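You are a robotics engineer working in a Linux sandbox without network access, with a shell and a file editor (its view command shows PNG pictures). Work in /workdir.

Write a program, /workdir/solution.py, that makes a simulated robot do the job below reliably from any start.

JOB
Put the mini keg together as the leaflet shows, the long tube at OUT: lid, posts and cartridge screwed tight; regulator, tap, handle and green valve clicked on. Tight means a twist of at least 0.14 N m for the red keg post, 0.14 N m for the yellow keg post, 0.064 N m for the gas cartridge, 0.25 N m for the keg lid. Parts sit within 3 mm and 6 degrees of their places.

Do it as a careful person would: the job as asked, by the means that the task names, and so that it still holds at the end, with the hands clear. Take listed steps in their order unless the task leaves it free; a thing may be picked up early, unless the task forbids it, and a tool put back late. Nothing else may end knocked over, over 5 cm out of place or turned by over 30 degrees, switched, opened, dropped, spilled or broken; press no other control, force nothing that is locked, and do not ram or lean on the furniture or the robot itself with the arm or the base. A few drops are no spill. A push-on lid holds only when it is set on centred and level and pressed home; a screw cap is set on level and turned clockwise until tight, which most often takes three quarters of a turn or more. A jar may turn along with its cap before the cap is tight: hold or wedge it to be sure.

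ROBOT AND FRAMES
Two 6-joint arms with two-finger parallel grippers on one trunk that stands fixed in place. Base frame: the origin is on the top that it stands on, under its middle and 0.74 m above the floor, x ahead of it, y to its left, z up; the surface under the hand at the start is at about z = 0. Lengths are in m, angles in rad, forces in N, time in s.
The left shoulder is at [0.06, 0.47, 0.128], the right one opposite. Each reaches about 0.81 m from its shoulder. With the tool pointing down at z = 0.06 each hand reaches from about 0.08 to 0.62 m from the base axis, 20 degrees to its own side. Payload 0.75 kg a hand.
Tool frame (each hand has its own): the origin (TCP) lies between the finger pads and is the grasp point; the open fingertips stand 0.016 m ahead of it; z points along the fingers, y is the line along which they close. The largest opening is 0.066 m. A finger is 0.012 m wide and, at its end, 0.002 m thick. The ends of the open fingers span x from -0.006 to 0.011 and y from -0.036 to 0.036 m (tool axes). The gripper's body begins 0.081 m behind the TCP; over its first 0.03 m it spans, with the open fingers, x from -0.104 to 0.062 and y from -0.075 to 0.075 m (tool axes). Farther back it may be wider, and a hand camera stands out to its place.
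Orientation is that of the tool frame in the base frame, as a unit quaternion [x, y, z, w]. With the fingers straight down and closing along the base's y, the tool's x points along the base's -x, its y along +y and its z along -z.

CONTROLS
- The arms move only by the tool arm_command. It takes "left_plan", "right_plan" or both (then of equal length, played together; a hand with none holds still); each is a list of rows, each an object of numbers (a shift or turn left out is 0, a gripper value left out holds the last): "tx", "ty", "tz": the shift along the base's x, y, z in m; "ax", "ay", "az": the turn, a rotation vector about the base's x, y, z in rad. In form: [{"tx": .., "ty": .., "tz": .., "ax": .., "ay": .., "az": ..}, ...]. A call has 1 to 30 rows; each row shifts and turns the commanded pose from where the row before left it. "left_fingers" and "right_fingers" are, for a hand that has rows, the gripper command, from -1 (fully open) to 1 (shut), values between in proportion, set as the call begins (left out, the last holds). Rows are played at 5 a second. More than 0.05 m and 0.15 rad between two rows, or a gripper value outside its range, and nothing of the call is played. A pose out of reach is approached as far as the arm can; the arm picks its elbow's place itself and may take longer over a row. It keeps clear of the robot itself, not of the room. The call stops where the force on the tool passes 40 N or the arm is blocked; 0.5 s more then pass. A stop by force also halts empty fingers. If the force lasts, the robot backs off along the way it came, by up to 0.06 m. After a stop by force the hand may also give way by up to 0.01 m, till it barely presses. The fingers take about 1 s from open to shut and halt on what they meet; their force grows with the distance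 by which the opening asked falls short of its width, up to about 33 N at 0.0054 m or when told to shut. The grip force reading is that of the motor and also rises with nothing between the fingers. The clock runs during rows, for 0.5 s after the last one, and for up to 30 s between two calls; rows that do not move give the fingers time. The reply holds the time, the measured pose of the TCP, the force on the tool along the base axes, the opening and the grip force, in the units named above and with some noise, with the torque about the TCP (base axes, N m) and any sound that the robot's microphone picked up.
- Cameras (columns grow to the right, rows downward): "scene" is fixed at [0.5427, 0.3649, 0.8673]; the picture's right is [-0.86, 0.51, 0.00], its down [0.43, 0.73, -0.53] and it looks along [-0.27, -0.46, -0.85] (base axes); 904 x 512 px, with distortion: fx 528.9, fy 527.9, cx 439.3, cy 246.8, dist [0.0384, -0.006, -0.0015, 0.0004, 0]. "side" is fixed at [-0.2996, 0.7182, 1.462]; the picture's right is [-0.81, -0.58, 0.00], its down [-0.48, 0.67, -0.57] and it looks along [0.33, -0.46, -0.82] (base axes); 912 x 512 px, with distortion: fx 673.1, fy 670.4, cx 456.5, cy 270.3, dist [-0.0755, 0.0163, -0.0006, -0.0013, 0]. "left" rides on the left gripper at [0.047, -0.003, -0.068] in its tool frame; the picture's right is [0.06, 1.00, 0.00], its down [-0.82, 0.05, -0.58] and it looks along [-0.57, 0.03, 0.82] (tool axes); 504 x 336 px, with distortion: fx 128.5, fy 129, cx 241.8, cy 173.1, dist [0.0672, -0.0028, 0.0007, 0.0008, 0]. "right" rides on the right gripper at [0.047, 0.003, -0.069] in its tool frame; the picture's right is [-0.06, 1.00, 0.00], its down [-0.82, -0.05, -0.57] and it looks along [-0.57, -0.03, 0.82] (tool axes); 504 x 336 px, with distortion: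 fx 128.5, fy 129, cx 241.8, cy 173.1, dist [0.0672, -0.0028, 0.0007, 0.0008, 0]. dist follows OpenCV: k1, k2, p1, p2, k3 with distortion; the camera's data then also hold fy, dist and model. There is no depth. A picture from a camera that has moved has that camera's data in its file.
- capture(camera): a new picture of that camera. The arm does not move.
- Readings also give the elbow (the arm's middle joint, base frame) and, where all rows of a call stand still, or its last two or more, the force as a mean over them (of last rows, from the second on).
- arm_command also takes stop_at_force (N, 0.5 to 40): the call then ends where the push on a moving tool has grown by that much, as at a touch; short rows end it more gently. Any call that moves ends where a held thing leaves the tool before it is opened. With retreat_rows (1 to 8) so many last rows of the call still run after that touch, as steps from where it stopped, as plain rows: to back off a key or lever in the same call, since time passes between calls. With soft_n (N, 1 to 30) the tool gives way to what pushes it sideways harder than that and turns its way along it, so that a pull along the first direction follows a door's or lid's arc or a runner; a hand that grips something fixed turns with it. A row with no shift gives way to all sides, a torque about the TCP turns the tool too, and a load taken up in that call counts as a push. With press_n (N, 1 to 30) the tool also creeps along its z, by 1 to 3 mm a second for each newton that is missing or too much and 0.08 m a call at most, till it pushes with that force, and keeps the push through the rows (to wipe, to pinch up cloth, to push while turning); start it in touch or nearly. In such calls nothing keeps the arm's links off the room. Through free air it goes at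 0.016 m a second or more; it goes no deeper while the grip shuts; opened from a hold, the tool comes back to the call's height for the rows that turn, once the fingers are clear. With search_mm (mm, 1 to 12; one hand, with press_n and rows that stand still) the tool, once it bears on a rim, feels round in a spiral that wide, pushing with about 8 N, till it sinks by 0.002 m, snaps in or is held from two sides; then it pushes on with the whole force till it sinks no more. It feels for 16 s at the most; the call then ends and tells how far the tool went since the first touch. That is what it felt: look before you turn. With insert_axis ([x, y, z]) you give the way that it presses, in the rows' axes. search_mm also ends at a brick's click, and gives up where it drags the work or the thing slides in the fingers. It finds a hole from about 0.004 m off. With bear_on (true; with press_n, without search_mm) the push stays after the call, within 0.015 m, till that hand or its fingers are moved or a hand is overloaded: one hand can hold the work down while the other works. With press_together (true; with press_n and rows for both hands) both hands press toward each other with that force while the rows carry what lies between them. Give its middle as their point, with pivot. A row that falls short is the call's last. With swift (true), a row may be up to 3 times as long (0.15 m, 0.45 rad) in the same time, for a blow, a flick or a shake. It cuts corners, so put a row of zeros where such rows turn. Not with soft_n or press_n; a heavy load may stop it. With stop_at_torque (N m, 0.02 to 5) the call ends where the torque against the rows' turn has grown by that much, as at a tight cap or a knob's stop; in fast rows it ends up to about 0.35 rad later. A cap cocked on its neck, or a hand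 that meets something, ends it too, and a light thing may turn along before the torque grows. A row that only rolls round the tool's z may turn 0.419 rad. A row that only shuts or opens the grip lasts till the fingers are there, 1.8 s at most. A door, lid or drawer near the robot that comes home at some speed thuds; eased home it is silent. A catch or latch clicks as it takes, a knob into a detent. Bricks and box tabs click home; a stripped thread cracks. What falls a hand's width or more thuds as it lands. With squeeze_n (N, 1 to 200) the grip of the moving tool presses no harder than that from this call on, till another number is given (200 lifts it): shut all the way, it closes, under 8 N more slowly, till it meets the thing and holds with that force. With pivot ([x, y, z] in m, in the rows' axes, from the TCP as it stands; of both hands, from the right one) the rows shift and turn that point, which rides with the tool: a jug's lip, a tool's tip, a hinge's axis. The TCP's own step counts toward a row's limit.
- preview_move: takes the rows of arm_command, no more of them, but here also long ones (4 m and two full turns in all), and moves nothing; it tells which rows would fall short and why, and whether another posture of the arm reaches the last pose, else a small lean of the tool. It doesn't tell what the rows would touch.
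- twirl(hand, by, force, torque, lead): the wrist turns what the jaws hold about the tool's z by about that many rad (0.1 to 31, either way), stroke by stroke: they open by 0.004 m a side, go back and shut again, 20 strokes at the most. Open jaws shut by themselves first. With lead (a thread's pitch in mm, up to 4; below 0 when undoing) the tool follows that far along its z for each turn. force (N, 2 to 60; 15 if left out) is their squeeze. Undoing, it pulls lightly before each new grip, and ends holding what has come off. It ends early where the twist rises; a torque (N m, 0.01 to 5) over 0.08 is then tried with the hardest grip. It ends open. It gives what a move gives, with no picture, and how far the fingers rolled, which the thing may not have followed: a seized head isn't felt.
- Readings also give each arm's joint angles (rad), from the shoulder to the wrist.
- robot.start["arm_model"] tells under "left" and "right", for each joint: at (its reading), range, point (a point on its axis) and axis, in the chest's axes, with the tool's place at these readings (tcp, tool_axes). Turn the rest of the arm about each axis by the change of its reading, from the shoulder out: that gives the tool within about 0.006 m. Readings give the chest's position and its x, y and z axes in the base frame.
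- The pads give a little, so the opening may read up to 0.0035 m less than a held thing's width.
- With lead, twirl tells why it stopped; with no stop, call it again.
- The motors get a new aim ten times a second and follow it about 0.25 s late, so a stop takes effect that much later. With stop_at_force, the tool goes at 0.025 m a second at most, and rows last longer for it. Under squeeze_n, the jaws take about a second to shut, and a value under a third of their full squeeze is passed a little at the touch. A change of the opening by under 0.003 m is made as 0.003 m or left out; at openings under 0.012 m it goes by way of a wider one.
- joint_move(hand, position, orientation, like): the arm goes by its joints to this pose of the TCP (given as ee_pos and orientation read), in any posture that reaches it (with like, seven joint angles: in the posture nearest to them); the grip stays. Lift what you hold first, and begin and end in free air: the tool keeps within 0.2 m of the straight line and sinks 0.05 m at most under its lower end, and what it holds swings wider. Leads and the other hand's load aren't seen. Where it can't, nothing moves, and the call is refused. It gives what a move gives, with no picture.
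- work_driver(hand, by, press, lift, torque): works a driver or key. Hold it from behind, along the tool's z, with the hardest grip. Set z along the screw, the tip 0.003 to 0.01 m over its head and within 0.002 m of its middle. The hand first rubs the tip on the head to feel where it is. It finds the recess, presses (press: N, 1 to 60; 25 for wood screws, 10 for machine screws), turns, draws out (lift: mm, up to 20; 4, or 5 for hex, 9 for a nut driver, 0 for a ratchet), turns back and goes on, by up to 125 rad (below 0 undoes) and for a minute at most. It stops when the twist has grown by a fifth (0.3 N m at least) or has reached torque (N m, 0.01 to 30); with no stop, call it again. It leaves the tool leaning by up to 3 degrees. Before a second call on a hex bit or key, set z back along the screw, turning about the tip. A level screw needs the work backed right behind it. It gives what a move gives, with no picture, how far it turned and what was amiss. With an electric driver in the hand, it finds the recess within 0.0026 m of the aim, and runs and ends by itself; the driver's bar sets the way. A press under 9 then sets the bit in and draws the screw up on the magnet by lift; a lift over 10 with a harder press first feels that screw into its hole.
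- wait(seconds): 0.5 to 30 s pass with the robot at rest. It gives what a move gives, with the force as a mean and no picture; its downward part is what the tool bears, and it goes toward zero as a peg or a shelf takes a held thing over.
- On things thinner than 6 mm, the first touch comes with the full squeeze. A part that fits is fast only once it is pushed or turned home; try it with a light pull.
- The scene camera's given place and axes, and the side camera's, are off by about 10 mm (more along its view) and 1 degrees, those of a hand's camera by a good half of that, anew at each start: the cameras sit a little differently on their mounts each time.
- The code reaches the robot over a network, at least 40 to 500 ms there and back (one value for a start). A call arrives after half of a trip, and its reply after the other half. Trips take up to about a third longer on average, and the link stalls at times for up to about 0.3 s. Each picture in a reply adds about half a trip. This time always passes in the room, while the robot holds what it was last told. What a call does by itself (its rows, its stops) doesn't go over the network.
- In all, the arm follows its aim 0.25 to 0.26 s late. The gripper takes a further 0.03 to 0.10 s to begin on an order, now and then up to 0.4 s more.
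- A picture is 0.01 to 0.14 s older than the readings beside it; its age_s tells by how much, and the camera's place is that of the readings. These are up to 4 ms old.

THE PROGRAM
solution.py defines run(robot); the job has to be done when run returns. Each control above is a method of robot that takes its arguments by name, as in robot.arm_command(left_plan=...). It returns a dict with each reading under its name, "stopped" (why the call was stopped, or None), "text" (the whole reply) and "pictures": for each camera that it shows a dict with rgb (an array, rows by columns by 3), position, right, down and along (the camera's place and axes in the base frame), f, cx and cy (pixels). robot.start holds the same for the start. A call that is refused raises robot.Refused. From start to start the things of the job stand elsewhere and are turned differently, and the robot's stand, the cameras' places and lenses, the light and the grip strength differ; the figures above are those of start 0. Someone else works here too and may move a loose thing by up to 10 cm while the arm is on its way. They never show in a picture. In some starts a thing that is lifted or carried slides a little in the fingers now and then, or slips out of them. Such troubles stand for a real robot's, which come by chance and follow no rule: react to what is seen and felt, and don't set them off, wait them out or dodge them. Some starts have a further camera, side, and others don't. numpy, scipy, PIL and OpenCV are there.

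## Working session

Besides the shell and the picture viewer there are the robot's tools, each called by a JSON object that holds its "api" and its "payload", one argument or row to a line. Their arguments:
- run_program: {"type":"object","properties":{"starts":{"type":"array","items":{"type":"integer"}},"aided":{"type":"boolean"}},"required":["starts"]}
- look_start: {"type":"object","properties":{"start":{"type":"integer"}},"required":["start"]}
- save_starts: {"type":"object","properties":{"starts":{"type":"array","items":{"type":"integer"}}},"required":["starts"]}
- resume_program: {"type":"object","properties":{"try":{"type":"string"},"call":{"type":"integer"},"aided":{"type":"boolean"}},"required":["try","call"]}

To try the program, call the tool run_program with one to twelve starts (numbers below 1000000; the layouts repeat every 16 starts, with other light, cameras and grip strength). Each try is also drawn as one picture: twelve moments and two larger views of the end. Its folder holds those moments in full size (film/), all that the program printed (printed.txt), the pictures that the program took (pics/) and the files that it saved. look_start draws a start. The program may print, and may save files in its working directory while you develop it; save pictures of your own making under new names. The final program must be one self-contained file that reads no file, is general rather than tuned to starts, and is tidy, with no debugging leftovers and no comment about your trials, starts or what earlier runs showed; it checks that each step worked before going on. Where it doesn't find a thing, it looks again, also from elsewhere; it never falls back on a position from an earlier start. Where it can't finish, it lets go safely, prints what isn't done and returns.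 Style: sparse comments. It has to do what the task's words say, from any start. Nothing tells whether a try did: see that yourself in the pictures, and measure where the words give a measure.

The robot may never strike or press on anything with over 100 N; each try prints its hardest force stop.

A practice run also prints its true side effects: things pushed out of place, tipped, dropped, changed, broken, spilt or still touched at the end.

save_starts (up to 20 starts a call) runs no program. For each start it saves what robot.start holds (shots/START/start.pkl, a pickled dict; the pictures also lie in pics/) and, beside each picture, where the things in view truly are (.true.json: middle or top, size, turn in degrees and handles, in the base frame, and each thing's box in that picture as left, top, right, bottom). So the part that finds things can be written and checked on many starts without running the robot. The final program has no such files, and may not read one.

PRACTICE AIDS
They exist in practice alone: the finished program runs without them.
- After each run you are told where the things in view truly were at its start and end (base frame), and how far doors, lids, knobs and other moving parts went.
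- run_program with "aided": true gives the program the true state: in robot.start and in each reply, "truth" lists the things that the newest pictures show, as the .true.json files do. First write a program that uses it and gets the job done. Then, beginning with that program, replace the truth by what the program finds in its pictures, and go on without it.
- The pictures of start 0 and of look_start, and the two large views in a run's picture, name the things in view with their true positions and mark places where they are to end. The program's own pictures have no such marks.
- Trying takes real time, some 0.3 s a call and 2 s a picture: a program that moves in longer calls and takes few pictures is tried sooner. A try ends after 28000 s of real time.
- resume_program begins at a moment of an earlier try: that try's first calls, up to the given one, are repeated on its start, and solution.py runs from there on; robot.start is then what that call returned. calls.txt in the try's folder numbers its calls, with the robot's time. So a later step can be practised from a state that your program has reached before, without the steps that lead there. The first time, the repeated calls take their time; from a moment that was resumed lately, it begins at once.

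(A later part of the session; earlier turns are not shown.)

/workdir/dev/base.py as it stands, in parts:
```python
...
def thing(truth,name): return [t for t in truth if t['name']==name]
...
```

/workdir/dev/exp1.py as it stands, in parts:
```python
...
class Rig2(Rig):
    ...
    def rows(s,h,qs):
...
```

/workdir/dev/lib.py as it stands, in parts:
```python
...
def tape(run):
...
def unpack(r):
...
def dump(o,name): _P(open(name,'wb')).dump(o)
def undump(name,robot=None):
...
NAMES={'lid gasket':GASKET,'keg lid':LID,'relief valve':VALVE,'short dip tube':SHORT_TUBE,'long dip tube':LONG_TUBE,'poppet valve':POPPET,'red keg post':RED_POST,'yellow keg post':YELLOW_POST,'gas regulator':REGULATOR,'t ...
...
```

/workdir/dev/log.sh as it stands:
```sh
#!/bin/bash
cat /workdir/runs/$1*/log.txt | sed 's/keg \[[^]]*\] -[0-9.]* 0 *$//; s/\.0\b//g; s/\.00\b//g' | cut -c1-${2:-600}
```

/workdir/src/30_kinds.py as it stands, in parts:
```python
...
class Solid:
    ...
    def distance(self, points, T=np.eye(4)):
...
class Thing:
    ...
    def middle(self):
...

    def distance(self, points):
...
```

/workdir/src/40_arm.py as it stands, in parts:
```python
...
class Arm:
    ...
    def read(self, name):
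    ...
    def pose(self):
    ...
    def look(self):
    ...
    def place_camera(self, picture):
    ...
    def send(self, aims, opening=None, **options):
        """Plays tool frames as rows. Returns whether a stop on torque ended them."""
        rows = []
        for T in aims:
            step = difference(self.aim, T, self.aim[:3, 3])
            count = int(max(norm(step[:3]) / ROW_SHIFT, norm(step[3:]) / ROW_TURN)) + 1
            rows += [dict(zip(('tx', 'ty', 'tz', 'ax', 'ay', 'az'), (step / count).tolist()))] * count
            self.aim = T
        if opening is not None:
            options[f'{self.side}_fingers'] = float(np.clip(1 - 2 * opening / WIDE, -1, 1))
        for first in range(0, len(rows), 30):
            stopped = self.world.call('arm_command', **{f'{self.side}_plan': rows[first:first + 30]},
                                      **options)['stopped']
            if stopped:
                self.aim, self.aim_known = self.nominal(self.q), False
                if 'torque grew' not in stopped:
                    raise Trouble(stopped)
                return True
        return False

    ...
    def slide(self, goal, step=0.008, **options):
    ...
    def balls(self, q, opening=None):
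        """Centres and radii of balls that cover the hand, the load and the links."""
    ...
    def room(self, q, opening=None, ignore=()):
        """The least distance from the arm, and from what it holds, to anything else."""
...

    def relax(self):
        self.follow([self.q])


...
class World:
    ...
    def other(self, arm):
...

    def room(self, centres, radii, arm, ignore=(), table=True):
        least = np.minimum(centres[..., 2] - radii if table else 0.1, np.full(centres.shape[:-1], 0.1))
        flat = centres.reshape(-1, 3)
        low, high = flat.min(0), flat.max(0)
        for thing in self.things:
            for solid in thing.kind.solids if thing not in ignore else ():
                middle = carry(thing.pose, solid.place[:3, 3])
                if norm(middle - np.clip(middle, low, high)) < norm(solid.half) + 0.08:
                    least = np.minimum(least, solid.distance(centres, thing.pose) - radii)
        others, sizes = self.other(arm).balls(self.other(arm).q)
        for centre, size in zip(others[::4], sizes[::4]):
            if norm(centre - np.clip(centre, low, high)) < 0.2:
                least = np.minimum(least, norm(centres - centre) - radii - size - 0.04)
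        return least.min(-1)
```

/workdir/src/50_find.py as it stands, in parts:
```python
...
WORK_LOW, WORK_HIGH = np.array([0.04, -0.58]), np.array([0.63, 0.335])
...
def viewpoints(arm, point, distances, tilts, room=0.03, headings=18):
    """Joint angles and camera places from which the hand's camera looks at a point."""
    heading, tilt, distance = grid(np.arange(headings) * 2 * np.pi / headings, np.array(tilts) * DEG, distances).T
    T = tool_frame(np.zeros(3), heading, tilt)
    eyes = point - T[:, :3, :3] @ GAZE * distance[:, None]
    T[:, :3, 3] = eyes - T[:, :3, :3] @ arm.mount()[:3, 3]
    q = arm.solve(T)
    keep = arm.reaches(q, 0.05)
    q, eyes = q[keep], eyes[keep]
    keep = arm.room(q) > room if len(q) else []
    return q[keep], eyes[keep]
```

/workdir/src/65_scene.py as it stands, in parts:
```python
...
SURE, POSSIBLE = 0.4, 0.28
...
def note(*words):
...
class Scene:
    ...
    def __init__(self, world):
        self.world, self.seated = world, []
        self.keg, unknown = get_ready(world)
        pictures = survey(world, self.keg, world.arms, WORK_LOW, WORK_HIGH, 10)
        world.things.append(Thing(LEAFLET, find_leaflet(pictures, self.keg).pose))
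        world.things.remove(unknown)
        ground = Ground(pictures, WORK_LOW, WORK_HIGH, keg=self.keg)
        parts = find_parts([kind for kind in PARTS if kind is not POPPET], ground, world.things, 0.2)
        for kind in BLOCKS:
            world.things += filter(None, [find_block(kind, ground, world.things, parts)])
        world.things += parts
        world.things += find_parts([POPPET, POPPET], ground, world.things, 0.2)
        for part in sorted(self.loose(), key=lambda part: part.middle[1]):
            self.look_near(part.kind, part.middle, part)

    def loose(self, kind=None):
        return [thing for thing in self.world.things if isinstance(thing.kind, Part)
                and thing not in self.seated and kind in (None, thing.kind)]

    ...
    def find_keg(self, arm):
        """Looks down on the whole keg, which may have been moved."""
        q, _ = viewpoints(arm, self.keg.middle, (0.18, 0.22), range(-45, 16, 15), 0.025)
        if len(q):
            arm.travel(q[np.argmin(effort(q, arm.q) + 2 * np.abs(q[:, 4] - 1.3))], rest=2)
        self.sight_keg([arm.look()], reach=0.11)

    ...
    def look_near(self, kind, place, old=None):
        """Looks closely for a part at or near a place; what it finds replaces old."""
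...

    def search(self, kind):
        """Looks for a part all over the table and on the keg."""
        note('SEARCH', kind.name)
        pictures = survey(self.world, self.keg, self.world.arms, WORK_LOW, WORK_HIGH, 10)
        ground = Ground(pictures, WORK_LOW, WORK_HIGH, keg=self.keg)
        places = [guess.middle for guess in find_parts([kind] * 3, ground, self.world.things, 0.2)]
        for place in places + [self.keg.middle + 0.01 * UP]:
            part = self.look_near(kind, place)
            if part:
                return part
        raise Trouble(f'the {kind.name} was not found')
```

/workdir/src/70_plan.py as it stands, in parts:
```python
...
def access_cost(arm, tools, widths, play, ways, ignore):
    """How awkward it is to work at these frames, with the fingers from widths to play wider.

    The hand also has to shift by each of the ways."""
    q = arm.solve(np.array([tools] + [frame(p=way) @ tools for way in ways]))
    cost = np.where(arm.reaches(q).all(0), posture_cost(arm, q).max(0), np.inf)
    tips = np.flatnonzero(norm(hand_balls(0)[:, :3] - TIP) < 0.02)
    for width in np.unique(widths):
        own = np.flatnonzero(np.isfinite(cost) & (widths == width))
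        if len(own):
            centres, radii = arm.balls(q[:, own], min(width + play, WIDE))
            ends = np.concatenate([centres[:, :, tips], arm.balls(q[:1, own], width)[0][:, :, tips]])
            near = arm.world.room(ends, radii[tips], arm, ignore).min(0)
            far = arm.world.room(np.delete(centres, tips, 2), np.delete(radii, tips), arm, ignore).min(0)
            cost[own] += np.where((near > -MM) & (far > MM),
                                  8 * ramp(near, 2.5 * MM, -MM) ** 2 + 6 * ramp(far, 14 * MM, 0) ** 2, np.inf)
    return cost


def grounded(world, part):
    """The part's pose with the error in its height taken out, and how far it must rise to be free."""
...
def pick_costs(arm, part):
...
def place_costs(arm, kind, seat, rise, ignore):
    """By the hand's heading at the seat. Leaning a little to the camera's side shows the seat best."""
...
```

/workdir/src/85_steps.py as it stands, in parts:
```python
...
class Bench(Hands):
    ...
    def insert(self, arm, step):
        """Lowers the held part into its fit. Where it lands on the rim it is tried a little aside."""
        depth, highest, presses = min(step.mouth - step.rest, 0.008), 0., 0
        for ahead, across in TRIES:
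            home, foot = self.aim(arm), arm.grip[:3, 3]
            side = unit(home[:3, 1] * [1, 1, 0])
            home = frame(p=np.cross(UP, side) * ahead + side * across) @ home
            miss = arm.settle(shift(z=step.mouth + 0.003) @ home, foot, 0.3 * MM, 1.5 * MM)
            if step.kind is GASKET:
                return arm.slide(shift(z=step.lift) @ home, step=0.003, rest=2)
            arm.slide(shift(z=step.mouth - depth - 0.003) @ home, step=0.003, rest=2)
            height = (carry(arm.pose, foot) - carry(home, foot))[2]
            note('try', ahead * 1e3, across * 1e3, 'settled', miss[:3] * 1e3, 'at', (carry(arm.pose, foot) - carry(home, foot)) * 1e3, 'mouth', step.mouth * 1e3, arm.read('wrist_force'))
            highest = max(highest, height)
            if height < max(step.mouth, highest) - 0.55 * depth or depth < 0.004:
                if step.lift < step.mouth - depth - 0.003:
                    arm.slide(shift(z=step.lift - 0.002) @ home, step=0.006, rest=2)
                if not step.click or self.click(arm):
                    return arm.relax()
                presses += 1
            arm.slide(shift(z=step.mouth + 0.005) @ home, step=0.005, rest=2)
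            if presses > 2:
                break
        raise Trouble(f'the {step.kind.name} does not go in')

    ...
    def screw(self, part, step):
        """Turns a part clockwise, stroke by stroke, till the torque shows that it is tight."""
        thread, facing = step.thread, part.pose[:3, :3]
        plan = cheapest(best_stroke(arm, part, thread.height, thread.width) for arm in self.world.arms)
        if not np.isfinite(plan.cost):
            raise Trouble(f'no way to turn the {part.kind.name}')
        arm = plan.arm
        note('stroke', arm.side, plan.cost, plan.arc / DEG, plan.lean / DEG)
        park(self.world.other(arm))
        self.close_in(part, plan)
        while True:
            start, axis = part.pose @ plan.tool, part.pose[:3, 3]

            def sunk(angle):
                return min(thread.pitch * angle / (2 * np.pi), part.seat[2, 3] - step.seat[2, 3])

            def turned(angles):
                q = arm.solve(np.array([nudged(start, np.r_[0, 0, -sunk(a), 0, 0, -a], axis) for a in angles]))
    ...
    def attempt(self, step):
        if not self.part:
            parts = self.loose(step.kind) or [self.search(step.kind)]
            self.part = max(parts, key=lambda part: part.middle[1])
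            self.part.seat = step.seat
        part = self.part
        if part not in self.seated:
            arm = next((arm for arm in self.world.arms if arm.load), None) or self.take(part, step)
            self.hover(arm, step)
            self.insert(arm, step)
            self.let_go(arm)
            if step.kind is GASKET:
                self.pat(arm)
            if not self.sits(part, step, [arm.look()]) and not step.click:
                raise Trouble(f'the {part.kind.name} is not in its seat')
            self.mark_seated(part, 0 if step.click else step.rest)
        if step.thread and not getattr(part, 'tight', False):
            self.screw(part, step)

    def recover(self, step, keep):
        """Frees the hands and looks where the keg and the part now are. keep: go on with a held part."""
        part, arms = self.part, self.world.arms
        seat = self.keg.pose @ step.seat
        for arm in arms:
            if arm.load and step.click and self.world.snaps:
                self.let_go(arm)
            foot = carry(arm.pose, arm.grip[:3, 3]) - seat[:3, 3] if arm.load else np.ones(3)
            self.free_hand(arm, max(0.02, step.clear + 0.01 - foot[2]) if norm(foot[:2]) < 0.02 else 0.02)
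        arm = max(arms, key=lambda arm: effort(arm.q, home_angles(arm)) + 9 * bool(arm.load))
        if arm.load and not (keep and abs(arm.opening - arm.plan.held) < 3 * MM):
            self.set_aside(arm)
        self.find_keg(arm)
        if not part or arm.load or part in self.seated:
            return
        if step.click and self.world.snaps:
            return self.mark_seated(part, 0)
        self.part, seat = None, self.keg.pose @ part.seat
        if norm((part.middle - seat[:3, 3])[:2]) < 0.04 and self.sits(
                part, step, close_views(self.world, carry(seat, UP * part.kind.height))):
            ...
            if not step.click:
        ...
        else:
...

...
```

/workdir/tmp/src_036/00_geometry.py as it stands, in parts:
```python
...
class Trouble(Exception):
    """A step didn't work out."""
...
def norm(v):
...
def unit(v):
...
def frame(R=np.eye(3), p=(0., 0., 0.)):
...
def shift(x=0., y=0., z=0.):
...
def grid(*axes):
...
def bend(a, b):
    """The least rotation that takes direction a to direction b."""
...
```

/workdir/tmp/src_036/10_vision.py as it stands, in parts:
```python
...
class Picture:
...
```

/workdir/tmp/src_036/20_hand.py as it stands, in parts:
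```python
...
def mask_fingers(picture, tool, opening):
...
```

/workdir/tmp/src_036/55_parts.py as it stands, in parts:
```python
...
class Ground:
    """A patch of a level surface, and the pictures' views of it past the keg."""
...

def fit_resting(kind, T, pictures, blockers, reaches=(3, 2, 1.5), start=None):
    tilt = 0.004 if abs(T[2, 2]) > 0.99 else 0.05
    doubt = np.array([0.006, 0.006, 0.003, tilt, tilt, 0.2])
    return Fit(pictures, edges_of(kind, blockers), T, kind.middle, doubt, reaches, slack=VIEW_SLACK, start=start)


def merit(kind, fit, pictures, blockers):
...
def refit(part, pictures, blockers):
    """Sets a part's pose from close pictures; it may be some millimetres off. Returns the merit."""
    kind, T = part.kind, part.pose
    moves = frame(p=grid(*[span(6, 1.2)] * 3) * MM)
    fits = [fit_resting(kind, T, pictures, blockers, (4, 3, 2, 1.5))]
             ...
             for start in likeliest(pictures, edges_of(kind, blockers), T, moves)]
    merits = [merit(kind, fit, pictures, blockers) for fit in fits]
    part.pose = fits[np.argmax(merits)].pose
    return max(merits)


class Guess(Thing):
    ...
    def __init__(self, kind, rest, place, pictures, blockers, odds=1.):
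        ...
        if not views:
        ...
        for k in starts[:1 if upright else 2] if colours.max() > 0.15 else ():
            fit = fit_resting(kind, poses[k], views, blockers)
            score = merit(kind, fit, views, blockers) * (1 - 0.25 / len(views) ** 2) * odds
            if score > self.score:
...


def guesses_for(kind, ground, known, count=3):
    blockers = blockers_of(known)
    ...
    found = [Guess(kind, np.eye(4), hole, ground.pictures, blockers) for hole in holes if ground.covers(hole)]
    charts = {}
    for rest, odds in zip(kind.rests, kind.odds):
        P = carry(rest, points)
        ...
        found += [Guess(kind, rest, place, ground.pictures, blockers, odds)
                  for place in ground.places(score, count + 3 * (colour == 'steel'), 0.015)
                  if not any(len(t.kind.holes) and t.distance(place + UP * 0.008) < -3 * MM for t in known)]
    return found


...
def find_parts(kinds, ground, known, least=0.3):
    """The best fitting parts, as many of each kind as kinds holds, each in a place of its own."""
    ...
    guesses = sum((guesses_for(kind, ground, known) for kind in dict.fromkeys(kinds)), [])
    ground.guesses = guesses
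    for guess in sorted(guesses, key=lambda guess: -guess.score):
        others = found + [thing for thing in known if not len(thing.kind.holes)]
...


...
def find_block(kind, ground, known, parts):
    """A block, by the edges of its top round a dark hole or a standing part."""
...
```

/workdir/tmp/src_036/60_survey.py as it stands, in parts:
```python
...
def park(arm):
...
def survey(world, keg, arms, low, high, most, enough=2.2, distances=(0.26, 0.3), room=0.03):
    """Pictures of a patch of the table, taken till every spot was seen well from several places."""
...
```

{"api": "resume_program", "payload": {
  "try": "039_start53",
  "call": 291,
  "aided": true
}}

```text
start 53: the program ran to its end; ended at 770 s after 92 calls; force stops 0; side effects: none; picture: runs/040_start53/film.png
truly, at the start (base frame, m): mini keg middle [0.29, -0.089, 0.063], turned -89.0 degrees; short dip tube middle [0.46, 0.174, 0.018], turned 94.0 degrees; long dip tube middle [0.398, 0.198, 0.057], turned -93.0 degrees; poppet valve middle [0.149, 0.125, 0.013], turned 27.0 degrees; poppet valve middle [0.471, 0.05, 0.013], turned -68.0 degrees; lid gasket middle [0.108, -0.062, 0.003], turned 71.0 degrees; keg lid middle [0.359, -0.278, 0.007], turned -23.0 degrees; relief valve middle [0.33, -0.394, 0.009], turned 99.0 degrees; red keg post middle [0.308, 0.065, 0.013], turned -126.0 degrees; yellow keg post middle [0.139, -0.176, 0.013], turned -102.0 degrees; gas regulator middle [0.228, 0.071, 0.014], turned -121.0 degrees; tap coupler middle [0.182, -0.318, 0.01], turned -8.0 degrees; tap handle middle [0.443, -0.097, 0.011], turned -3.0 degrees; gas cartridge middle [0.153, 0.051, 0.036], turned -123.0 degrees; pear brew jar middle [0.432, 0.582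, 0.061], turned -90.0 degrees; red plug middle [0.381, 0.481, 0.007], turned -180.0 degrees
truly, at the end (base frame, m): mini keg middle [0.29, -0.089, 0.063], turned -89.0 degrees; short dip tube middle [0.46, 0.174, 0.018], turned 94.0 degrees; long dip tube middle [0.398, 0.198, 0.057], turned -93.0 degrees; poppet valve middle [0.149, 0.125, 0.013], turned 27.0 degrees; poppet valve middle [0.471, 0.05, 0.013], turned -68.0 degrees; lid gasket middle [0.29, -0.089, 0.115], turned -166.0 degrees; keg lid middle [0.29, -0.089, 0.125], turned -15.0 degrees; relief valve middle [0.29, -0.089, 0.136], turned -8.0 degrees; red keg post middle [0.308, 0.065, 0.013], turned -126.0 degrees; yellow keg post middle [0.139, -0.176, 0.013], turned -102.0 degrees; gas regulator middle [0.228, 0.071, 0.014], turned -121.0 degrees; tap coupler middle [0.182, -0.318, 0.01], turned -8.0 degrees; tap handle middle [0.443, -0.097, 0.011], turned -3.0 degrees; gas cartridge middle [0.153, 0.051, 0.036], turned -123.0 degrees; valve block middle [0.428, -0.2, 0.008], turned -90.0 degrees; cartridge block middle [0.153, 0.051, 0.015], turned -123.0 degrees
  [stop] 378 arm_command stopped in row 3 (right hand): it sank and bears again, or is held from two sides; the commanded pose is now the measured one
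```

```bash
cd /workdir; bash dev/log.sh 040 420 | grep -v " fit 0\| keg 0"
```

```text
 291 ==== green valve right cost 1.72 lean 52.50 depth 13.50 at [0 0 16] yaw 240
 301 close [-0.2 0.3 0.3 4.4 -1.1 -3.2]
 302 shut 16.70 17.40 32.80
 304 load 0.49 [-0.3 -0 -0.2 -0.1 2.7 0.1] slid 0.65 [-1.1 -0 2.7 -0.5 142.2 -0.6] 16.70
 307 load 0.23 [1.1 -0.1 -0.2 0.1 2.6 -0.2] slid 0.54 [2.7 -0.1 -3.9 4.5 -104.2 -0.9] 16.30
 309 load 0.54 [-0.2 -0 -0.2 -0.7 -4.9 1] slid 0.49 [1.9 -0 -3.7 0.2 97.6 1.2] 16.30
 315 TRUTH green valve [-0.1 -4 143] yaw -11 tilt 5 
 315 before [-0.3 -1.3 8.3 -0.2 0.2] [5.5 4.1 0.1]
 316 SEARCH 0 1.50 17.60 None ['the right tool went since the first touch: [0.0026, -0.0002, -0.0033]']
 316 after [2.7 -0.5 5 -2.4 0.3] [7.5 6 10]
 317 TRUTH green valve [0 0 141] yaw -13 tilt 1 
 318 wait [2.7 -0.5 5 -2.4 0.3] [6.7 5.6 9.2]
 319 up20 [-0.6 -4.7 9.4 0.1 0] [1.8 2.3 -1.4]
 322 load 0.54 [-0.7 -0.1 -0.6 0.3 0.6 -0.4] slid 0.61 [0 -0.1 -2.3 0.2 46.9 -1.6] 16.30
 324 load 0.55 [-0.6 0 -0.5 -1.3 -1.5 1.8] slid 0.50 [0.8 -0 -3 0.4 82.9 2.3] 16.30
 331 TRUTH green valve [-1 -2 142] yaw -12 tilt 0 
 331 before [0.9 -0.5 7.4 -0 0.2] [-4.6 -3 1.6]
 332 SEARCH 1.50 0 17.60 None ['the right tool went since the first touch: [0.0002, -0.0003, -0.0022]']
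 332 after [0.7 -0.8 5 -1 -0.6] [2.9 1.9 12.2]
 333 TRUTH green valve [-0 -1 140] yaw -9 tilt 5 
 334 wait [0.7 -0.8 5 -0.9 -0.6] [2.6 0.9 10.5]
 335 up20 [0.6 -0.9 9.2 0.1 0] [1.6 2.7 -1.6]
 338 load 0.43 [-0.6 -0 -0.1 0.3 6.7 -0.6] slid 0.57 [-1.2 -0 1 -0.6 128.4 -0.4] 16.30
 340 load 0.42 [-0.2 0 0.1 -0.9 -0.1 1.7] slid 0.49 [1.5 0.1 2.8 0.8 4.8 2] 16.30
 345 TRUTH green valve [-1 -2 143] yaw -11 tilt 2 
 345 before [-1.6 0.6 6.6 -0.1 0.1] [-4.3 -2.8 0.2]
 346 SEARCH -1.50 0 17.60 None ['the right tool went since the first touch: [0.0002, 0.0001, -0.0004]']
 346 after [-1.1 0.1 5.8 -0.9 -0.2] [0.2 0.8 6]
 347 TRUTH green valve [-0 -1 142] yaw -8 tilt 3 
 348 wait [-1.1 0.1 5.6 -0.8 -0.3] [0.8 0.6 7.6]
 349 up20 [-1.6 -1.7 11.9 0.8 -0.2] [-2.3 -2.4 -0.9]
 352 load 0.40 [-1 -0.1 -0.5 0.3 5 -0.5] slid 0.54 [-0.7 -0.1 -0.2 -0.8 80.6 -1.6] 16.30
 354 load 0.46 [0 0 0 -0.5 2.1 1.2] slid 0.47 [7.5 0.1 -8.1 0.8 -198.8 -0.7] 16.30
 361 TRUTH green valve [0 0 144] yaw -9 tilt 2 
 361 before [0.2 -0.1 7.4 -0.2 0.1] [-4.8 -2.6 0.7]
 362 SEARCH 0 0 17.70 None ['the right tool went since the first touch: [0.0005, 0.0012, -0.0005]']
 362 after [0.3 0.2 5.4 1 -0] [-6.2 -11.5 6.1]
 363 TRUTH green valve [0 0 142] yaw -6 tilt 2 
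 364 wait [0.3 0.2 5.4 1 -0] [-5.8 -12.1 5.4]
 365 up20 [-2 3.6 9.8 2.2 -0.6] [1.4 -0.4 -1.4]
 368 load 0.46 [-0.1 0 -0.1 -1.2 1.8 3] slid 0.48 [0.2 0 -0.2 -1.1 24.4 2.7] 16.30
 370 load 0.50 [-0.1 0.1 0.1 -0.9 -1.3 2] slid 0.51 [-0.3 0.1 0.4 -1.4 -14 2] 16.30
 377 TRUTH green valve [-2 0 143] yaw -9 tilt 2 
 377 before [0.6 1.7 6.9 -0.3 -0.1] [-4.7 -3.8 -1.1]
 378 HEARD snap
 378 SEARCH 0 -1 6.20 stopped in row 3 (right hand): it sank and bears again, or is held from two sides; the commanded pose is now the measured one ['the right tool went since the first touch: [0.0001, -0.0019, -0.0073]', 'heard: snap', 'stopped in row 3 (right hand): it sank and bears again, or is held from two sides; the commanded pose is now the measured one']
 378 after [0.3 0.1 -0.5 -1.5 -1.3] [1.8 0.5 2.4]
 379 TRUTH green valve [0 0 136] yaw -8 tilt 2 
 380 wait [0.2 0.1 -0.5 -1.5 -1.3] [3.2 0.1 1.4]
 383 TRUTH green valve [0 0 136] yaw -8 tilt 2 
```

```bash
cd /workdir; cat > tmp/q1.py <<'E'
import sys; sys.path.insert(0,'/workdir/dev')
from lib import *
S=undump('runs/039_start50/state4.pkl'); B=S['B']; w=B.world
for t in w.things: print(t.kind.name,(t.middle*1e3).round(),round(t.pose[2,2],2),getattr(t,'score',0).__round__(2), end=' | ')
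step=STEPS[4]; p=B.loose(LONG_TUBE)[0]; print(grounded(w,p)[1],p.pose)
for a in w.arms:
    pk=pick_costs(a,p); pl=place_costs(a,p.kind,B.keg.pose@step.seat@shift(z=step.lift),step.clear-step.lift+.016,[p])
    print(a.side,(LEANS/DEG)[11:36:2]); 
    for g in range(2): print(pk[g].min((0,2))[11:36:2].round(1)); print(pl[g].min((0,2))[11:36:2].round(1))
E
python tmp/q1.py; for s in 49 50 51 52 53 55; do echo == $s; bash dev/log.sh 039_start$s 130 | grep " look " | awk '{$1="";$2="";print}' | sed 's/\[[^]]*\]//' | tr '\n' ';' | sed 's/\[\([-0-9]*\)[.0-9]* \([-0-9]*\)[.0-9]* [^]]*\]/\1,\2/g; s/  */ /g'; echo; done
```

```text
stand and walls [0. 0. 0.] 1.0 0 | keg [330. -53. 114.] 1.0 0 | leaflet [475. -40.   7.] 1.0 0 | tube block [404. 181.  24.] 1.0 0.82 | cartridge block [222. 149.  31.] 1.0 0.87 | valve block [ 431. -200.   18.] 1.0 0.7 | lid [330. -53. 125.] 1.0 0.72 | tap [ 439. -339.   14.] -0.11 0.53 | yellow post [ 221. -297.   14.] -0.01 0.67 | handle [ 184. -198.   13.] 0.04 0.69 | gasket [330. -53. 115.] 1.0 0.85 | red post [318. 123.  14.] 0.01 0.71 | regulator [294. 195.  15.] -0.11 0.5 | short tube [327.   5. 108.] 1.0 0.57 | poppet [489. 226.  15.] 1.0 0.51 | long tube [409. 235.  59.] 1.0 0.63 | poppet [422. 298.  15.] 1.0 0.59 | green valve [330. -53. 136.] 1.0 0.76 | 0.03000037186868885 [[ 1.     -0.     -0.001   0.4092]
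 [ 0.      1.      0.0012  0.2351]
 [ 0.001  -0.0012  1.      0.0059]
 [ 0.      0.      0.      1.    ]]
right [-90. -75. -60. -45. -30. -15.   0.  15.  30.  45.  60.  75.  90.]
[inf inf inf inf inf inf inf inf inf inf inf inf inf]
[5.2 3.8 2.6 1.7 0.9 0.4 0.1 0.  0.2 0.7 1.4 2.2 3.3]
[inf inf inf inf inf inf inf inf inf inf inf inf inf]
[7.6 4.  2.6 1.7 0.9 0.4 0.1 0.  0.2 0.8 1.4 2.3 4.2]
left [-90. -75. -60. -45. -30. -15.   0.  15.  30.  45.  60.  75.  90.]
[inf 0.4 0.3 0.2 0.1 0.  0.  0.  0.  0.2 0.3 0.4 inf]
[inf inf inf inf inf inf inf inf inf inf inf inf inf]
[inf 0.4 0.3 0.2 inf inf 0.  inf 0.  0.2 0.3 0.4 inf]
[inf inf inf inf inf inf inf inf inf inf inf inf inf]
== 49
 tap 0.48 479,-532 -0.12 err [-8, -13, 7] tilt 98; gasket 0.80 252,-452 1 err [3, 1, 1] tilt 0; lid 0.67 430,-375 1 err [3, 2, 2] tilt 0; green valve 0.67 238,-356 -0.05 err [3, 1, 2] tilt 90; yellow post 0.73 267,-261 0.02 err [3, 1, 1] tilt 90; regulator 0.54 146,-165 -0.13 err [3, 4, 0] tilt 99; handle 0.76 270,-125 0.03 err [2, 0, 1] tilt 87; poppet 0.58 238,-14 1 err [3, 0, 0] tilt 0; poppet 0.63 393,16 1 err [3, 1, 2] tilt 0; red post 0.74 334,32 0 err [3, 1, 0] tilt 90; long tube 0.67 456,123 1 err [1, 2, 1] tilt 0; short tube 0.76 436,192 1 err [1, 1, 1] tilt 0;
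== 50
 lid 0.72 214,-377 1 err [3, 0, -1] tilt 0; tap 0.53 439,-339 -0.11 err [-9, -13, 4] tilt 98; yellow post 0.67 221,-297 -0.01 err [3, 0, 1] tilt 90; handle 0.69 183,-198 0.04 err [3, 1, 2] tilt 87; gasket 0.85 133,-65 1 err [3, 0, 1] tilt 0; green valve 0.57 168,-60 0.03 err [3, 0, 2] tilt 64; red post 0.71 317,123 0.01 err [4, -1, 1] tilt 90; regulator 0.50 293,194 -0.11 err [8, -1, 1] tilt 99; short tube 0.57 406,199 1 err [4, -1, 2] tilt 0; poppet 0.51 488,226 1 err [5, -1, 2] tilt 0; long tube 0.63 409,235 1 err [4, -1, 2] tilt 0; poppet 0.59 421,298 1 err [5, -1, 2] tilt 0; green valve 0.76 176,-44 -0.08 err [3, 0, 2] tilt 90;
== 51
 tap 0.49 382,-442 -0.07 err [-1, -16, 5] tilt 98; gasket 0.70 202,-299 1 err [-3, 1, 1] tilt 0; handle 0.71 304,-277 0.05 err [-3, 1, 2] tilt 87; yellow post 0.64 223,-236 1 err [-3, 1, 1] tilt 0; lid 0.71 158,-204 1 err [-2, 1, 0] tilt 0; poppet 0.57 463,-126 1 err [-2, 2, 3] tilt 0; poppet 0.58 183,-97 1 err [-2, 1, 2] tilt 0; green valve 0.82 453,-26 -0.05 err [-3, 1, 1] tilt 90; red post 0.72 223,22 0.01 err [-3, 0, 1] tilt 90; short tube 0.76 277,110 1 err [-3, 0, 1] tilt 0; long tube 0.71 429,136 1 err [-3, 1, 1] tilt 0; regulator 0.53 306,172 -0.14 err [-1, 3, 1] tilt 99;
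== 52
 handle 0.70 293,-452 0.04 err [-3, 1, 2] tilt 87; lid 0.70 273,-358 1 err [-3, 1, 0] tilt 0; tap 0.49 180,-345 -0.16 err [7, 12, 4] tilt 98; poppet 0.62 351,-273 1 err [-4, 1, 3] tilt 0; green valve 0.72 467,-144 -0.09 err [-4, 1, 3] tilt 90; yellow post 0.67 124,-141 -0.03 err [-4, 0, 1] tilt 90; gasket 0.85 414,-116 1 err [-5, 1, 2] tilt 0; cartridge 0.82 123,-37 0.01 err [-4, 0, 1] tilt 90; red post 0.81 282,12 1 err [-4, 0, 1] tilt 0; short tube 0.75 261,59 1 err [-3, 1, 2] tilt 0; poppet 0.65 344,68 1 err [-3, 0, 2] tilt 0; regulator 0.61 530,113 -0.12 err [-7, -2, 2] tilt 99; long tube NOTHING;
== 53
 green valve 0.75 332,-392 0.02 err [2, 1, 2] tilt 90; tap 0.54 168,-322 -0.11 err [-13, -4, 5] tilt 98; lid 0.78 361,-276 1 err [2, 2, 0] tilt 0; yellow post 0.70 142,-173 -0.03 err [3, 3, 1] tilt 90; handle 0.65 446,-95 0.03 err [3, 1, 2] tilt 87; gasket 0.82 110,-58 1 err [3, 3, 1] tilt 0; poppet 0.53 473,51 1 err [2, 2, 1] tilt 0; red post 0.75 310,66 0 err [2, 1, 2] tilt 90; regulator 0.58 227,71 -0.12 err [-1, 1, 1] tilt 99; poppet 0.66 151,125 1 err [2, 1, 3] tilt 0; short tube 0.75 462,176 1 err [2, 2, 0] tilt 0; long tube 0.70 400,199 1 err [3, 2, 0] tilt 0;
== 55
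 tap 0.47 289,-418 -0.15 err [-12, -3, 7] tilt 98; lid 0.65 232,-300 1 err [4, 2, 1] tilt 0; handle 0.61 346,-301 0.04 err [4, 2, 3] tilt 87; gasket 0.79 112,-243 1 err [4, 0, 0] tilt 0; poppet 0.63 431,-237 1 err [4, 3, 4] tilt 0; green valve 0.79 459,-102 -0.04 err [2, 3, 3] tilt 90; yellow post 0.64 131,-66 -0.03 err [2, -1, 0] tilt 90; cartridge 0.86 163,65 0.01 err [1, 0, 1] tilt 90; red post 0.73 299,91 0.03 err [1, 2, 1] tilt 90; long tube 0.71 407,213 1 err [0, 2, 1] tilt 0; short tube 0.78 278,227 1 err [0, 1, 1] tilt 0; poppet 0.66 429,241 1 err [0, 2, 1] tilt 0; regulator 0.56 140,260 -0.13 err [-2, -3, 0] tilt 99;
```

```bash
cd /workdir; python - <<'E'
def sub(f,a,b,n=1):
    s=open(f).read(); assert a in s,(f,a); open(f,'w').write(s.replace(a,b,n))
f='src/55_parts.py'
sub(f,'''def fit_resting(kind, T, pictures, blockers, reaches=(3, 2, 1.5), start=None):
    tilt = 0.004 if abs(T[2, 2]) > 0.99 else 0.05
    doubt''','''def levelled(kind, T):
    """The pose T, tilted into the nearest of the ways in which the part rests."""
    up, ups = T[2, :3], np.array([UP] + [rest[2, :3] for rest in kind.rests])
    if kind.round:
        ups[:, :2] = norm(ups[:, :2])[:, None] * unit(up[:2] + 1e-9)
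    return T @ frame(bend(ups[(ups @ up).argmax()], up), kind.middle) @ frame(p=-kind.middle)


def fit_resting(kind, T, pictures, blockers, reaches=(3, 2, 1.5), start=None, tilt=0.004):
    doubt''')
sub(f,'''    kind, T = part.kind, part.pose
    moves''','''    kind, T = part.kind, levelled(part.kind, part.pose)
    moves''')
sub(f,'''    merits = [merit(kind, fit, pictures, blockers) for fit in fits]
    part.pose = fits[np.argmax(merits)].pose
''','''    fits.append(fit_resting(kind, part.pose, pictures, blockers, (4, 3, 3, 2, 1.5), tilt=0.25))
    merits = [merit(kind, fit, pictures, blockers) for fit in fits]
    merits[-1] -= 0.1
    part.pose = fits[np.argmax(merits)].pose
''')
sub(f,"            fit = fit_resting(kind, poses[k], views, blockers)\n","            fit = fit_resting(kind, poses[k], views, blockers, tilt=0.004 if upright else 0.03)\n")
f='src/40_arm.py'
sub(f,"""        others, sizes = self.other(arm).balls(self.other(arm).q)
        for centre, size in zip(others[::4], sizes[::4]):
            if norm(centre - np.clip(centre, low, high)) < 0.2:
""","""        others, sizes = self.other(arm).balls(self.other(arm).q)
        for centre, size in zip(others[::4], sizes[::4]):
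            if self.other(arm) not in ignore and norm(centre - np.clip(centre, low, high)) < 0.2:
""")
sub(f,"    def room(self, centres, radii, arm, ignore=(), table=True):\n        least = np.minimum(centres[..., 2] - radii if table else 0.1, np.full(centres.shape[:-1], 0.1))\n",
"    def room(self, centres, radii, arm, ignore=()):\n        least = np.minimum(centres[..., 2] - radii, 0.1)\n")
sub(f,'''"""Plays tool frames as rows. Returns whether a stop on torque ended them."""''','''"""Plays tool frames as rows. Returns whether they ended at a stop that was asked for."""''')
sub(f,"                if 'torque grew' not in stopped:\n","                if 'torque grew' not in stopped and 'it sank' not in stopped:\n")
sub(f,"    def relax(self):",'''    def feel_in(self, force):
        """Feels round for a hole and presses into it. Where none is found, a stop ends the push."""
        if not self.send([self.aim] * 3, press_n=force, search_mm=3, insert_axis=[0, 0, -1]):
            self.send([shift(z=-0.01) @ self.aim], stop_at_force=2)

    def relax(self):''')
sub('src/70_plan.py',"    tips = np.flatnonzero(","    ignore = [*ignore, arm.world.other(arm)]\n    tips = np.flatnonzero(")
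sub('src/50_find.py',"    keep = arm.room(q) > room if len(q) else []","    keep = arm.room(q, ignore=[arm.world.other(arm)]) > room if len(q) else []")
sub('src/65_scene.py',"        q, _ = viewpoints(arm, self.keg.middle, (0.18","        park(self.world.other(arm))\n        q, _ = viewpoints(arm, self.keg.middle, (0.18")
sub('src/60_survey.py',"    for arm in arms:\n        lens = arm.look()","    for arm in arms:\n        park(world.other(arm))\n        lens = arm.look()")
f='src/85_steps.py'
sub(f,"""            arm.slide(shift(z=step.mouth - depth - 0.003) @ home, step=0.003, rest=2)
""","""            if step.kind is VALVE:
                arm.slide(shift(z=step.mouth - 0.001) @ home, step=0.003, rest=2)
                arm.feel_in(22)
                note('felt', self.world.reading['text'].split('first touch')[-1][:60].replace('\\n', ' '))
                depth = 0
            else:
                arm.slide(shift(z=step.mouth - depth - 0.003) @ home, step=0.003, rest=2)
""")
E
cat > tmp/s1.py <<'E'
import sys; sys.path.insert(0,'/workdir/dev')
from lib import *
import lib
lib.note=lambda *a:None
for s in sys.argv[1:]:
    run=glob.glob(f'/workdir/runs/{s}')[0]; T=tape(run); B=undump(run+'/state0.pkl')['B']; w=B.world
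    pics=[]; first=int([l for l in open(run+'/log.txt') if ' look ' in l][0].split()[0])-6
    c2=int([l for l in open(run+'/log.txt') if 'calib' in l][1].split()[0])
    for i,(n,k,r) in enumerate(T[:first]):
        if 'clock' in r: w.reading=r
        if n=='capture' and i>c2 and T[i-1][0]=='arm_command':
            arm=[a for a in w.arms if a.side==k['camera']][0]
            p=Picture(unpack(r)['pictures'][arm.side]); p.arm,p.q,p.opening=arm,arm.q,arm.opening; arm.place_camera(p); mask_fingers(p,p.tool,p.opening); pics.append(p)
    dump(dict(B=B,pics=pics,truth=[t for n,k,r in T[:first] for t in r.get('truth',[])]),f'tmp/sv_{s}.pkl'); print(s,len(pics))
E
python tmp/s1.py 039_start{49,50,51,52,53,55}
cat > tmp/s2.py <<'E'
import sys; sys.path.insert(0,'/workdir/dev')
from lib import *
for s,kind in (('50',CARTRIDGE),('51',CARTRIDGE),('52',LONG_TUBE)):
    S=undump(f'tmp/sv_039_start{s}.pkl'); B=S['B']; w=B.world
    known=[t for t in w.things if not isinstance(t.kind,Part) and not len(t.kind.holes)]
    g=Ground(S['pics'],WORK_LOW,WORK_HIGH,keg=B.keg); t0=time.time()
    print(s,[(x.middle.round(3).tolist(),round(x.score,2)) for x in guesses_for(kind,g,known)],time.time()-t0,{tuple(t['centre']) for t in S['truth'] if NAMES.get(t['name']) is kind})
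E
python tmp/s2.py
```

```text
039_start49 22
039_start50 20
039_start51 17
039_start52 19
039_start53 20
039_start55 20
50 [([0.214, -0.293, 0.012], np.float64(0.36)), ([0.205, -0.296, 0.01], np.float64(0.36)), ([0.214, -0.308, 0.01], np.float64(0.19))] 0.6025340557098389 {(0.11, 0.173, 0.009)}
51 [([0.216, -0.231, 0.009], np.float64(0.26)), ([0.24, -0.236, 0.008], np.float64(0.24)), ([0.128, 0.068, 0.011], np.float64(0.68))] 0.5831303596496582 {(0.13, 0.068, 0.009)}
52 [([0.043, -0.521, 0.053], np.float64(0.18)), ([0.312, 0.29, 0.053], np.float64(0.22)), ([0.142, 0.332, 0.053], np.float64(0.11)), ([0.311, 0.309, 0.053], np.float64(0.22)), ([0.217, 0.267, 0.054], np.float64(0.14)), ([0.047, 0.031, 0.052], np.float64(0.31)), ([0.249, 0.315, 0.004], np.float64(0.24)), ([0.449, 0.325, 0.005], np.float64(0.24)), ([0.489, 0.326, 0.005], np.float64(0.18)), ([0.493, 0.291, 0.005], np.float64(0.13)), ([0.174, -0.336, 0.003], np.float64(0.16)), ([0.49, 0.307, 0.006], np.float64(0.21))] 1.2302179336547852 {(0.422, 0.062, 0.057)}
```

```bash
cd /workdir; python - <<'E'
def sub(f,a,b,n=1):
    s=open(f).read(); assert a in s,(f,a); open(f,'w').write(s.replace(a,b,n))
f='src/55_parts.py'
sub(f,"def guesses_for(kind, ground, known, count=3):","def guesses_for(kind, ground, known, count=4):")
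sub(f,"    charts = {}\n","    charts, cells = {}, grid(ground.xs, ground.ys, [ground.level + 0.008]).reshape(len(ground.xs), -1, 3)\n    free = np.min([thing.distance(cells) for thing in known], axis=0) > 0\n")
sub(f,"""                  for place in ground.places(score, count + 3 * (colour == 'steel'), 0.015)
                  if not any(len(t.kind.holes) and t.distance(place + UP * 0.008) < -3 * MM for t in known)]
""","""                  for place in ground.places(score * free, count + 2 * (colour == 'steel'), 0.015)]
""")
sub(f,"    ground.guesses = guesses\n","")
f='src/65_scene.py'
s=open(f).read()
a=s.index("        parts = find_parts([kind for"); b=s.index("    def loose")
s=s[:a]+'''        parts = find_parts([kind for kind in PARTS if kind is not POPPET], ground, world.things)
        for kind in BLOCKS:
            world.things += filter(None, [find_block(kind, ground, world.things, parts)])
        world.things += [part for part in parts if part.score > 0.45]
        world.things += find_parts(self.missing(), ground, world.things, 0.2)
        for part in sorted(self.loose(), key=lambda part: part.middle[1]):
            part = self.look_near(part.kind, part.middle, part)
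            if part and part.score < SURE:
                world.things.remove(part)
        for kind in self.missing():
            self.search(kind, ground)

    def missing(self):
        kinds = list(PARTS)
        for part in self.loose() + self.seated:
            kinds.remove(part.kind)
        return kinds

'''+s[b:]
a=s.index("    def search")
s=s[:a]+'''    def search(self, kind, ground=None):
        """Looks for a part all over the table, anew unless its pictures are given, and on the keg."""
        note('SEARCH', kind.name)
        things, places, seen = self.world.things, [], []
        if not ground:
            pictures = survey(self.world, self.keg, self.world.arms, WORK_LOW, WORK_HIGH, 10)
            ground, places = Ground(pictures, WORK_LOW, WORK_HIGH, keg=self.keg), [self.keg.middle + 0.01 * UP]
        for place in [guess.middle for guess in find_parts([kind] * 3, ground, things, 0.2)] + places:
            part = self.look_near(kind, place)
            if part and part.score > SURE:
                return part
            if part:
                things.remove(part)
                seen.append(part)
        if seen:
            things.append(max(seen, key=lambda part: part.score))
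            return things[-1]
'''
open(f,'w').write(s)
sub('src/85_steps.py',"""            self.part = max(parts, key=lambda part: part.middle[1])
""","""            if parts == [None]:
                raise Trouble(f'the {step.kind.name} was not found')
            self.part = max(parts, key=lambda part: part.middle[1])
""")
E
cat > tmp/s3.py <<'E'
import sys; sys.path.insert(0,'/workdir/dev')
from lib import *
for s in sys.argv[1:]:
    S=undump(f'tmp/sv_039_start{s}.pkl'); B=S['B']; world=B.world; t0=time.time()
    world.things=[t for t in world.things if not isinstance(t.kind,Part) and not len(t.kind.holes)]
    ground=Ground(S['pics'],WORK_LOW,WORK_HIGH,keg=B.keg)
    parts = find_parts([kind for kind in PARTS if kind is not POPPET], ground, world.things)
    for kind in BLOCKS: world.things += filter(None, [find_block(kind, ground, world.things, parts)])
    world.things += [part for part in parts if part.score > 0.45]
    world.things += find_parts(B.missing(), ground, world.things, 0.2)
    out=[]
    for p in world.things[3:]:
        d=min([norm(p.middle[:2]-t['centre'][:2]) for t in S['truth'] if NAMES.get(t['name']) is p.kind]); out.append(f'{p.kind.name[:5]} {p.score:.2f}'+(f' OFF{d*1e3:.0f}' if d>(.02 if p.kind is TAP else .011) else ''))
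    print(s,round(time.time()-t0),' '.join(out),[k.name for k in B.missing()],flush=True)
E
python tmp/s3.py 49 50 51 & python tmp/s3.py 52 53 55; wait
```

```text
49 23 tube  0.86 cartr 0.78 valve 0.75 lid 0.84 short 0.81 gaske 0.80 red p 0.67 yello 0.64 handl 0.63 green 0.61 long  0.60 regul 0.57 tap 0.57 poppe 0.71 poppe 0.67 cartr 0.59 []
52 28 tube  0.83 cartr 0.80 valve 0.78 lid 0.84 short 0.80 cartr 0.70 handl 0.68 green 0.68 gaske 0.67 regul 0.62 yello 0.61 red p 0.57 long  0.75 poppe 0.65 poppe 0.63 tap 0.42 []
50 22 tube  0.82 cartr 0.87 valve 0.70 lid 0.85 gaske 0.76 long  0.76 short 0.74 red p 0.67 yello 0.66 cartr 0.63 handl 0.61 green 0.59 tap 0.54 regul 0.50 poppe 0.68 poppe 0.56 []
53 22 tube  0.83 cartr 0.60 valve 0.80 lid 0.86 short 0.77 long  0.73 green 0.69 handl 0.69 red p 0.67 yello 0.63 gaske 0.61 regul 0.56 tap 0.54 cartr 0.72 poppe 0.66 poppe 0.56 []
51 20 tube  0.80 cartr 0.76 valve 0.84 lid 0.78 green 0.74 short 0.71 yello 0.70 cartr 0.68 red p 0.61 handl 0.60 tap 0.58 regul 0.52 long  0.51 gaske 0.47 poppe 0.68 poppe 0.53 []
55 21 tube  0.89 cartr 0.89 valve 0.81 short 0.84 lid 0.80 long  0.78 cartr 0.76 handl 0.70 gaske 0.70 red p 0.68 yello 0.65 green 0.63 tap 0.58 regul 0.46 poppe 0.65 poppe 0.63 []
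```

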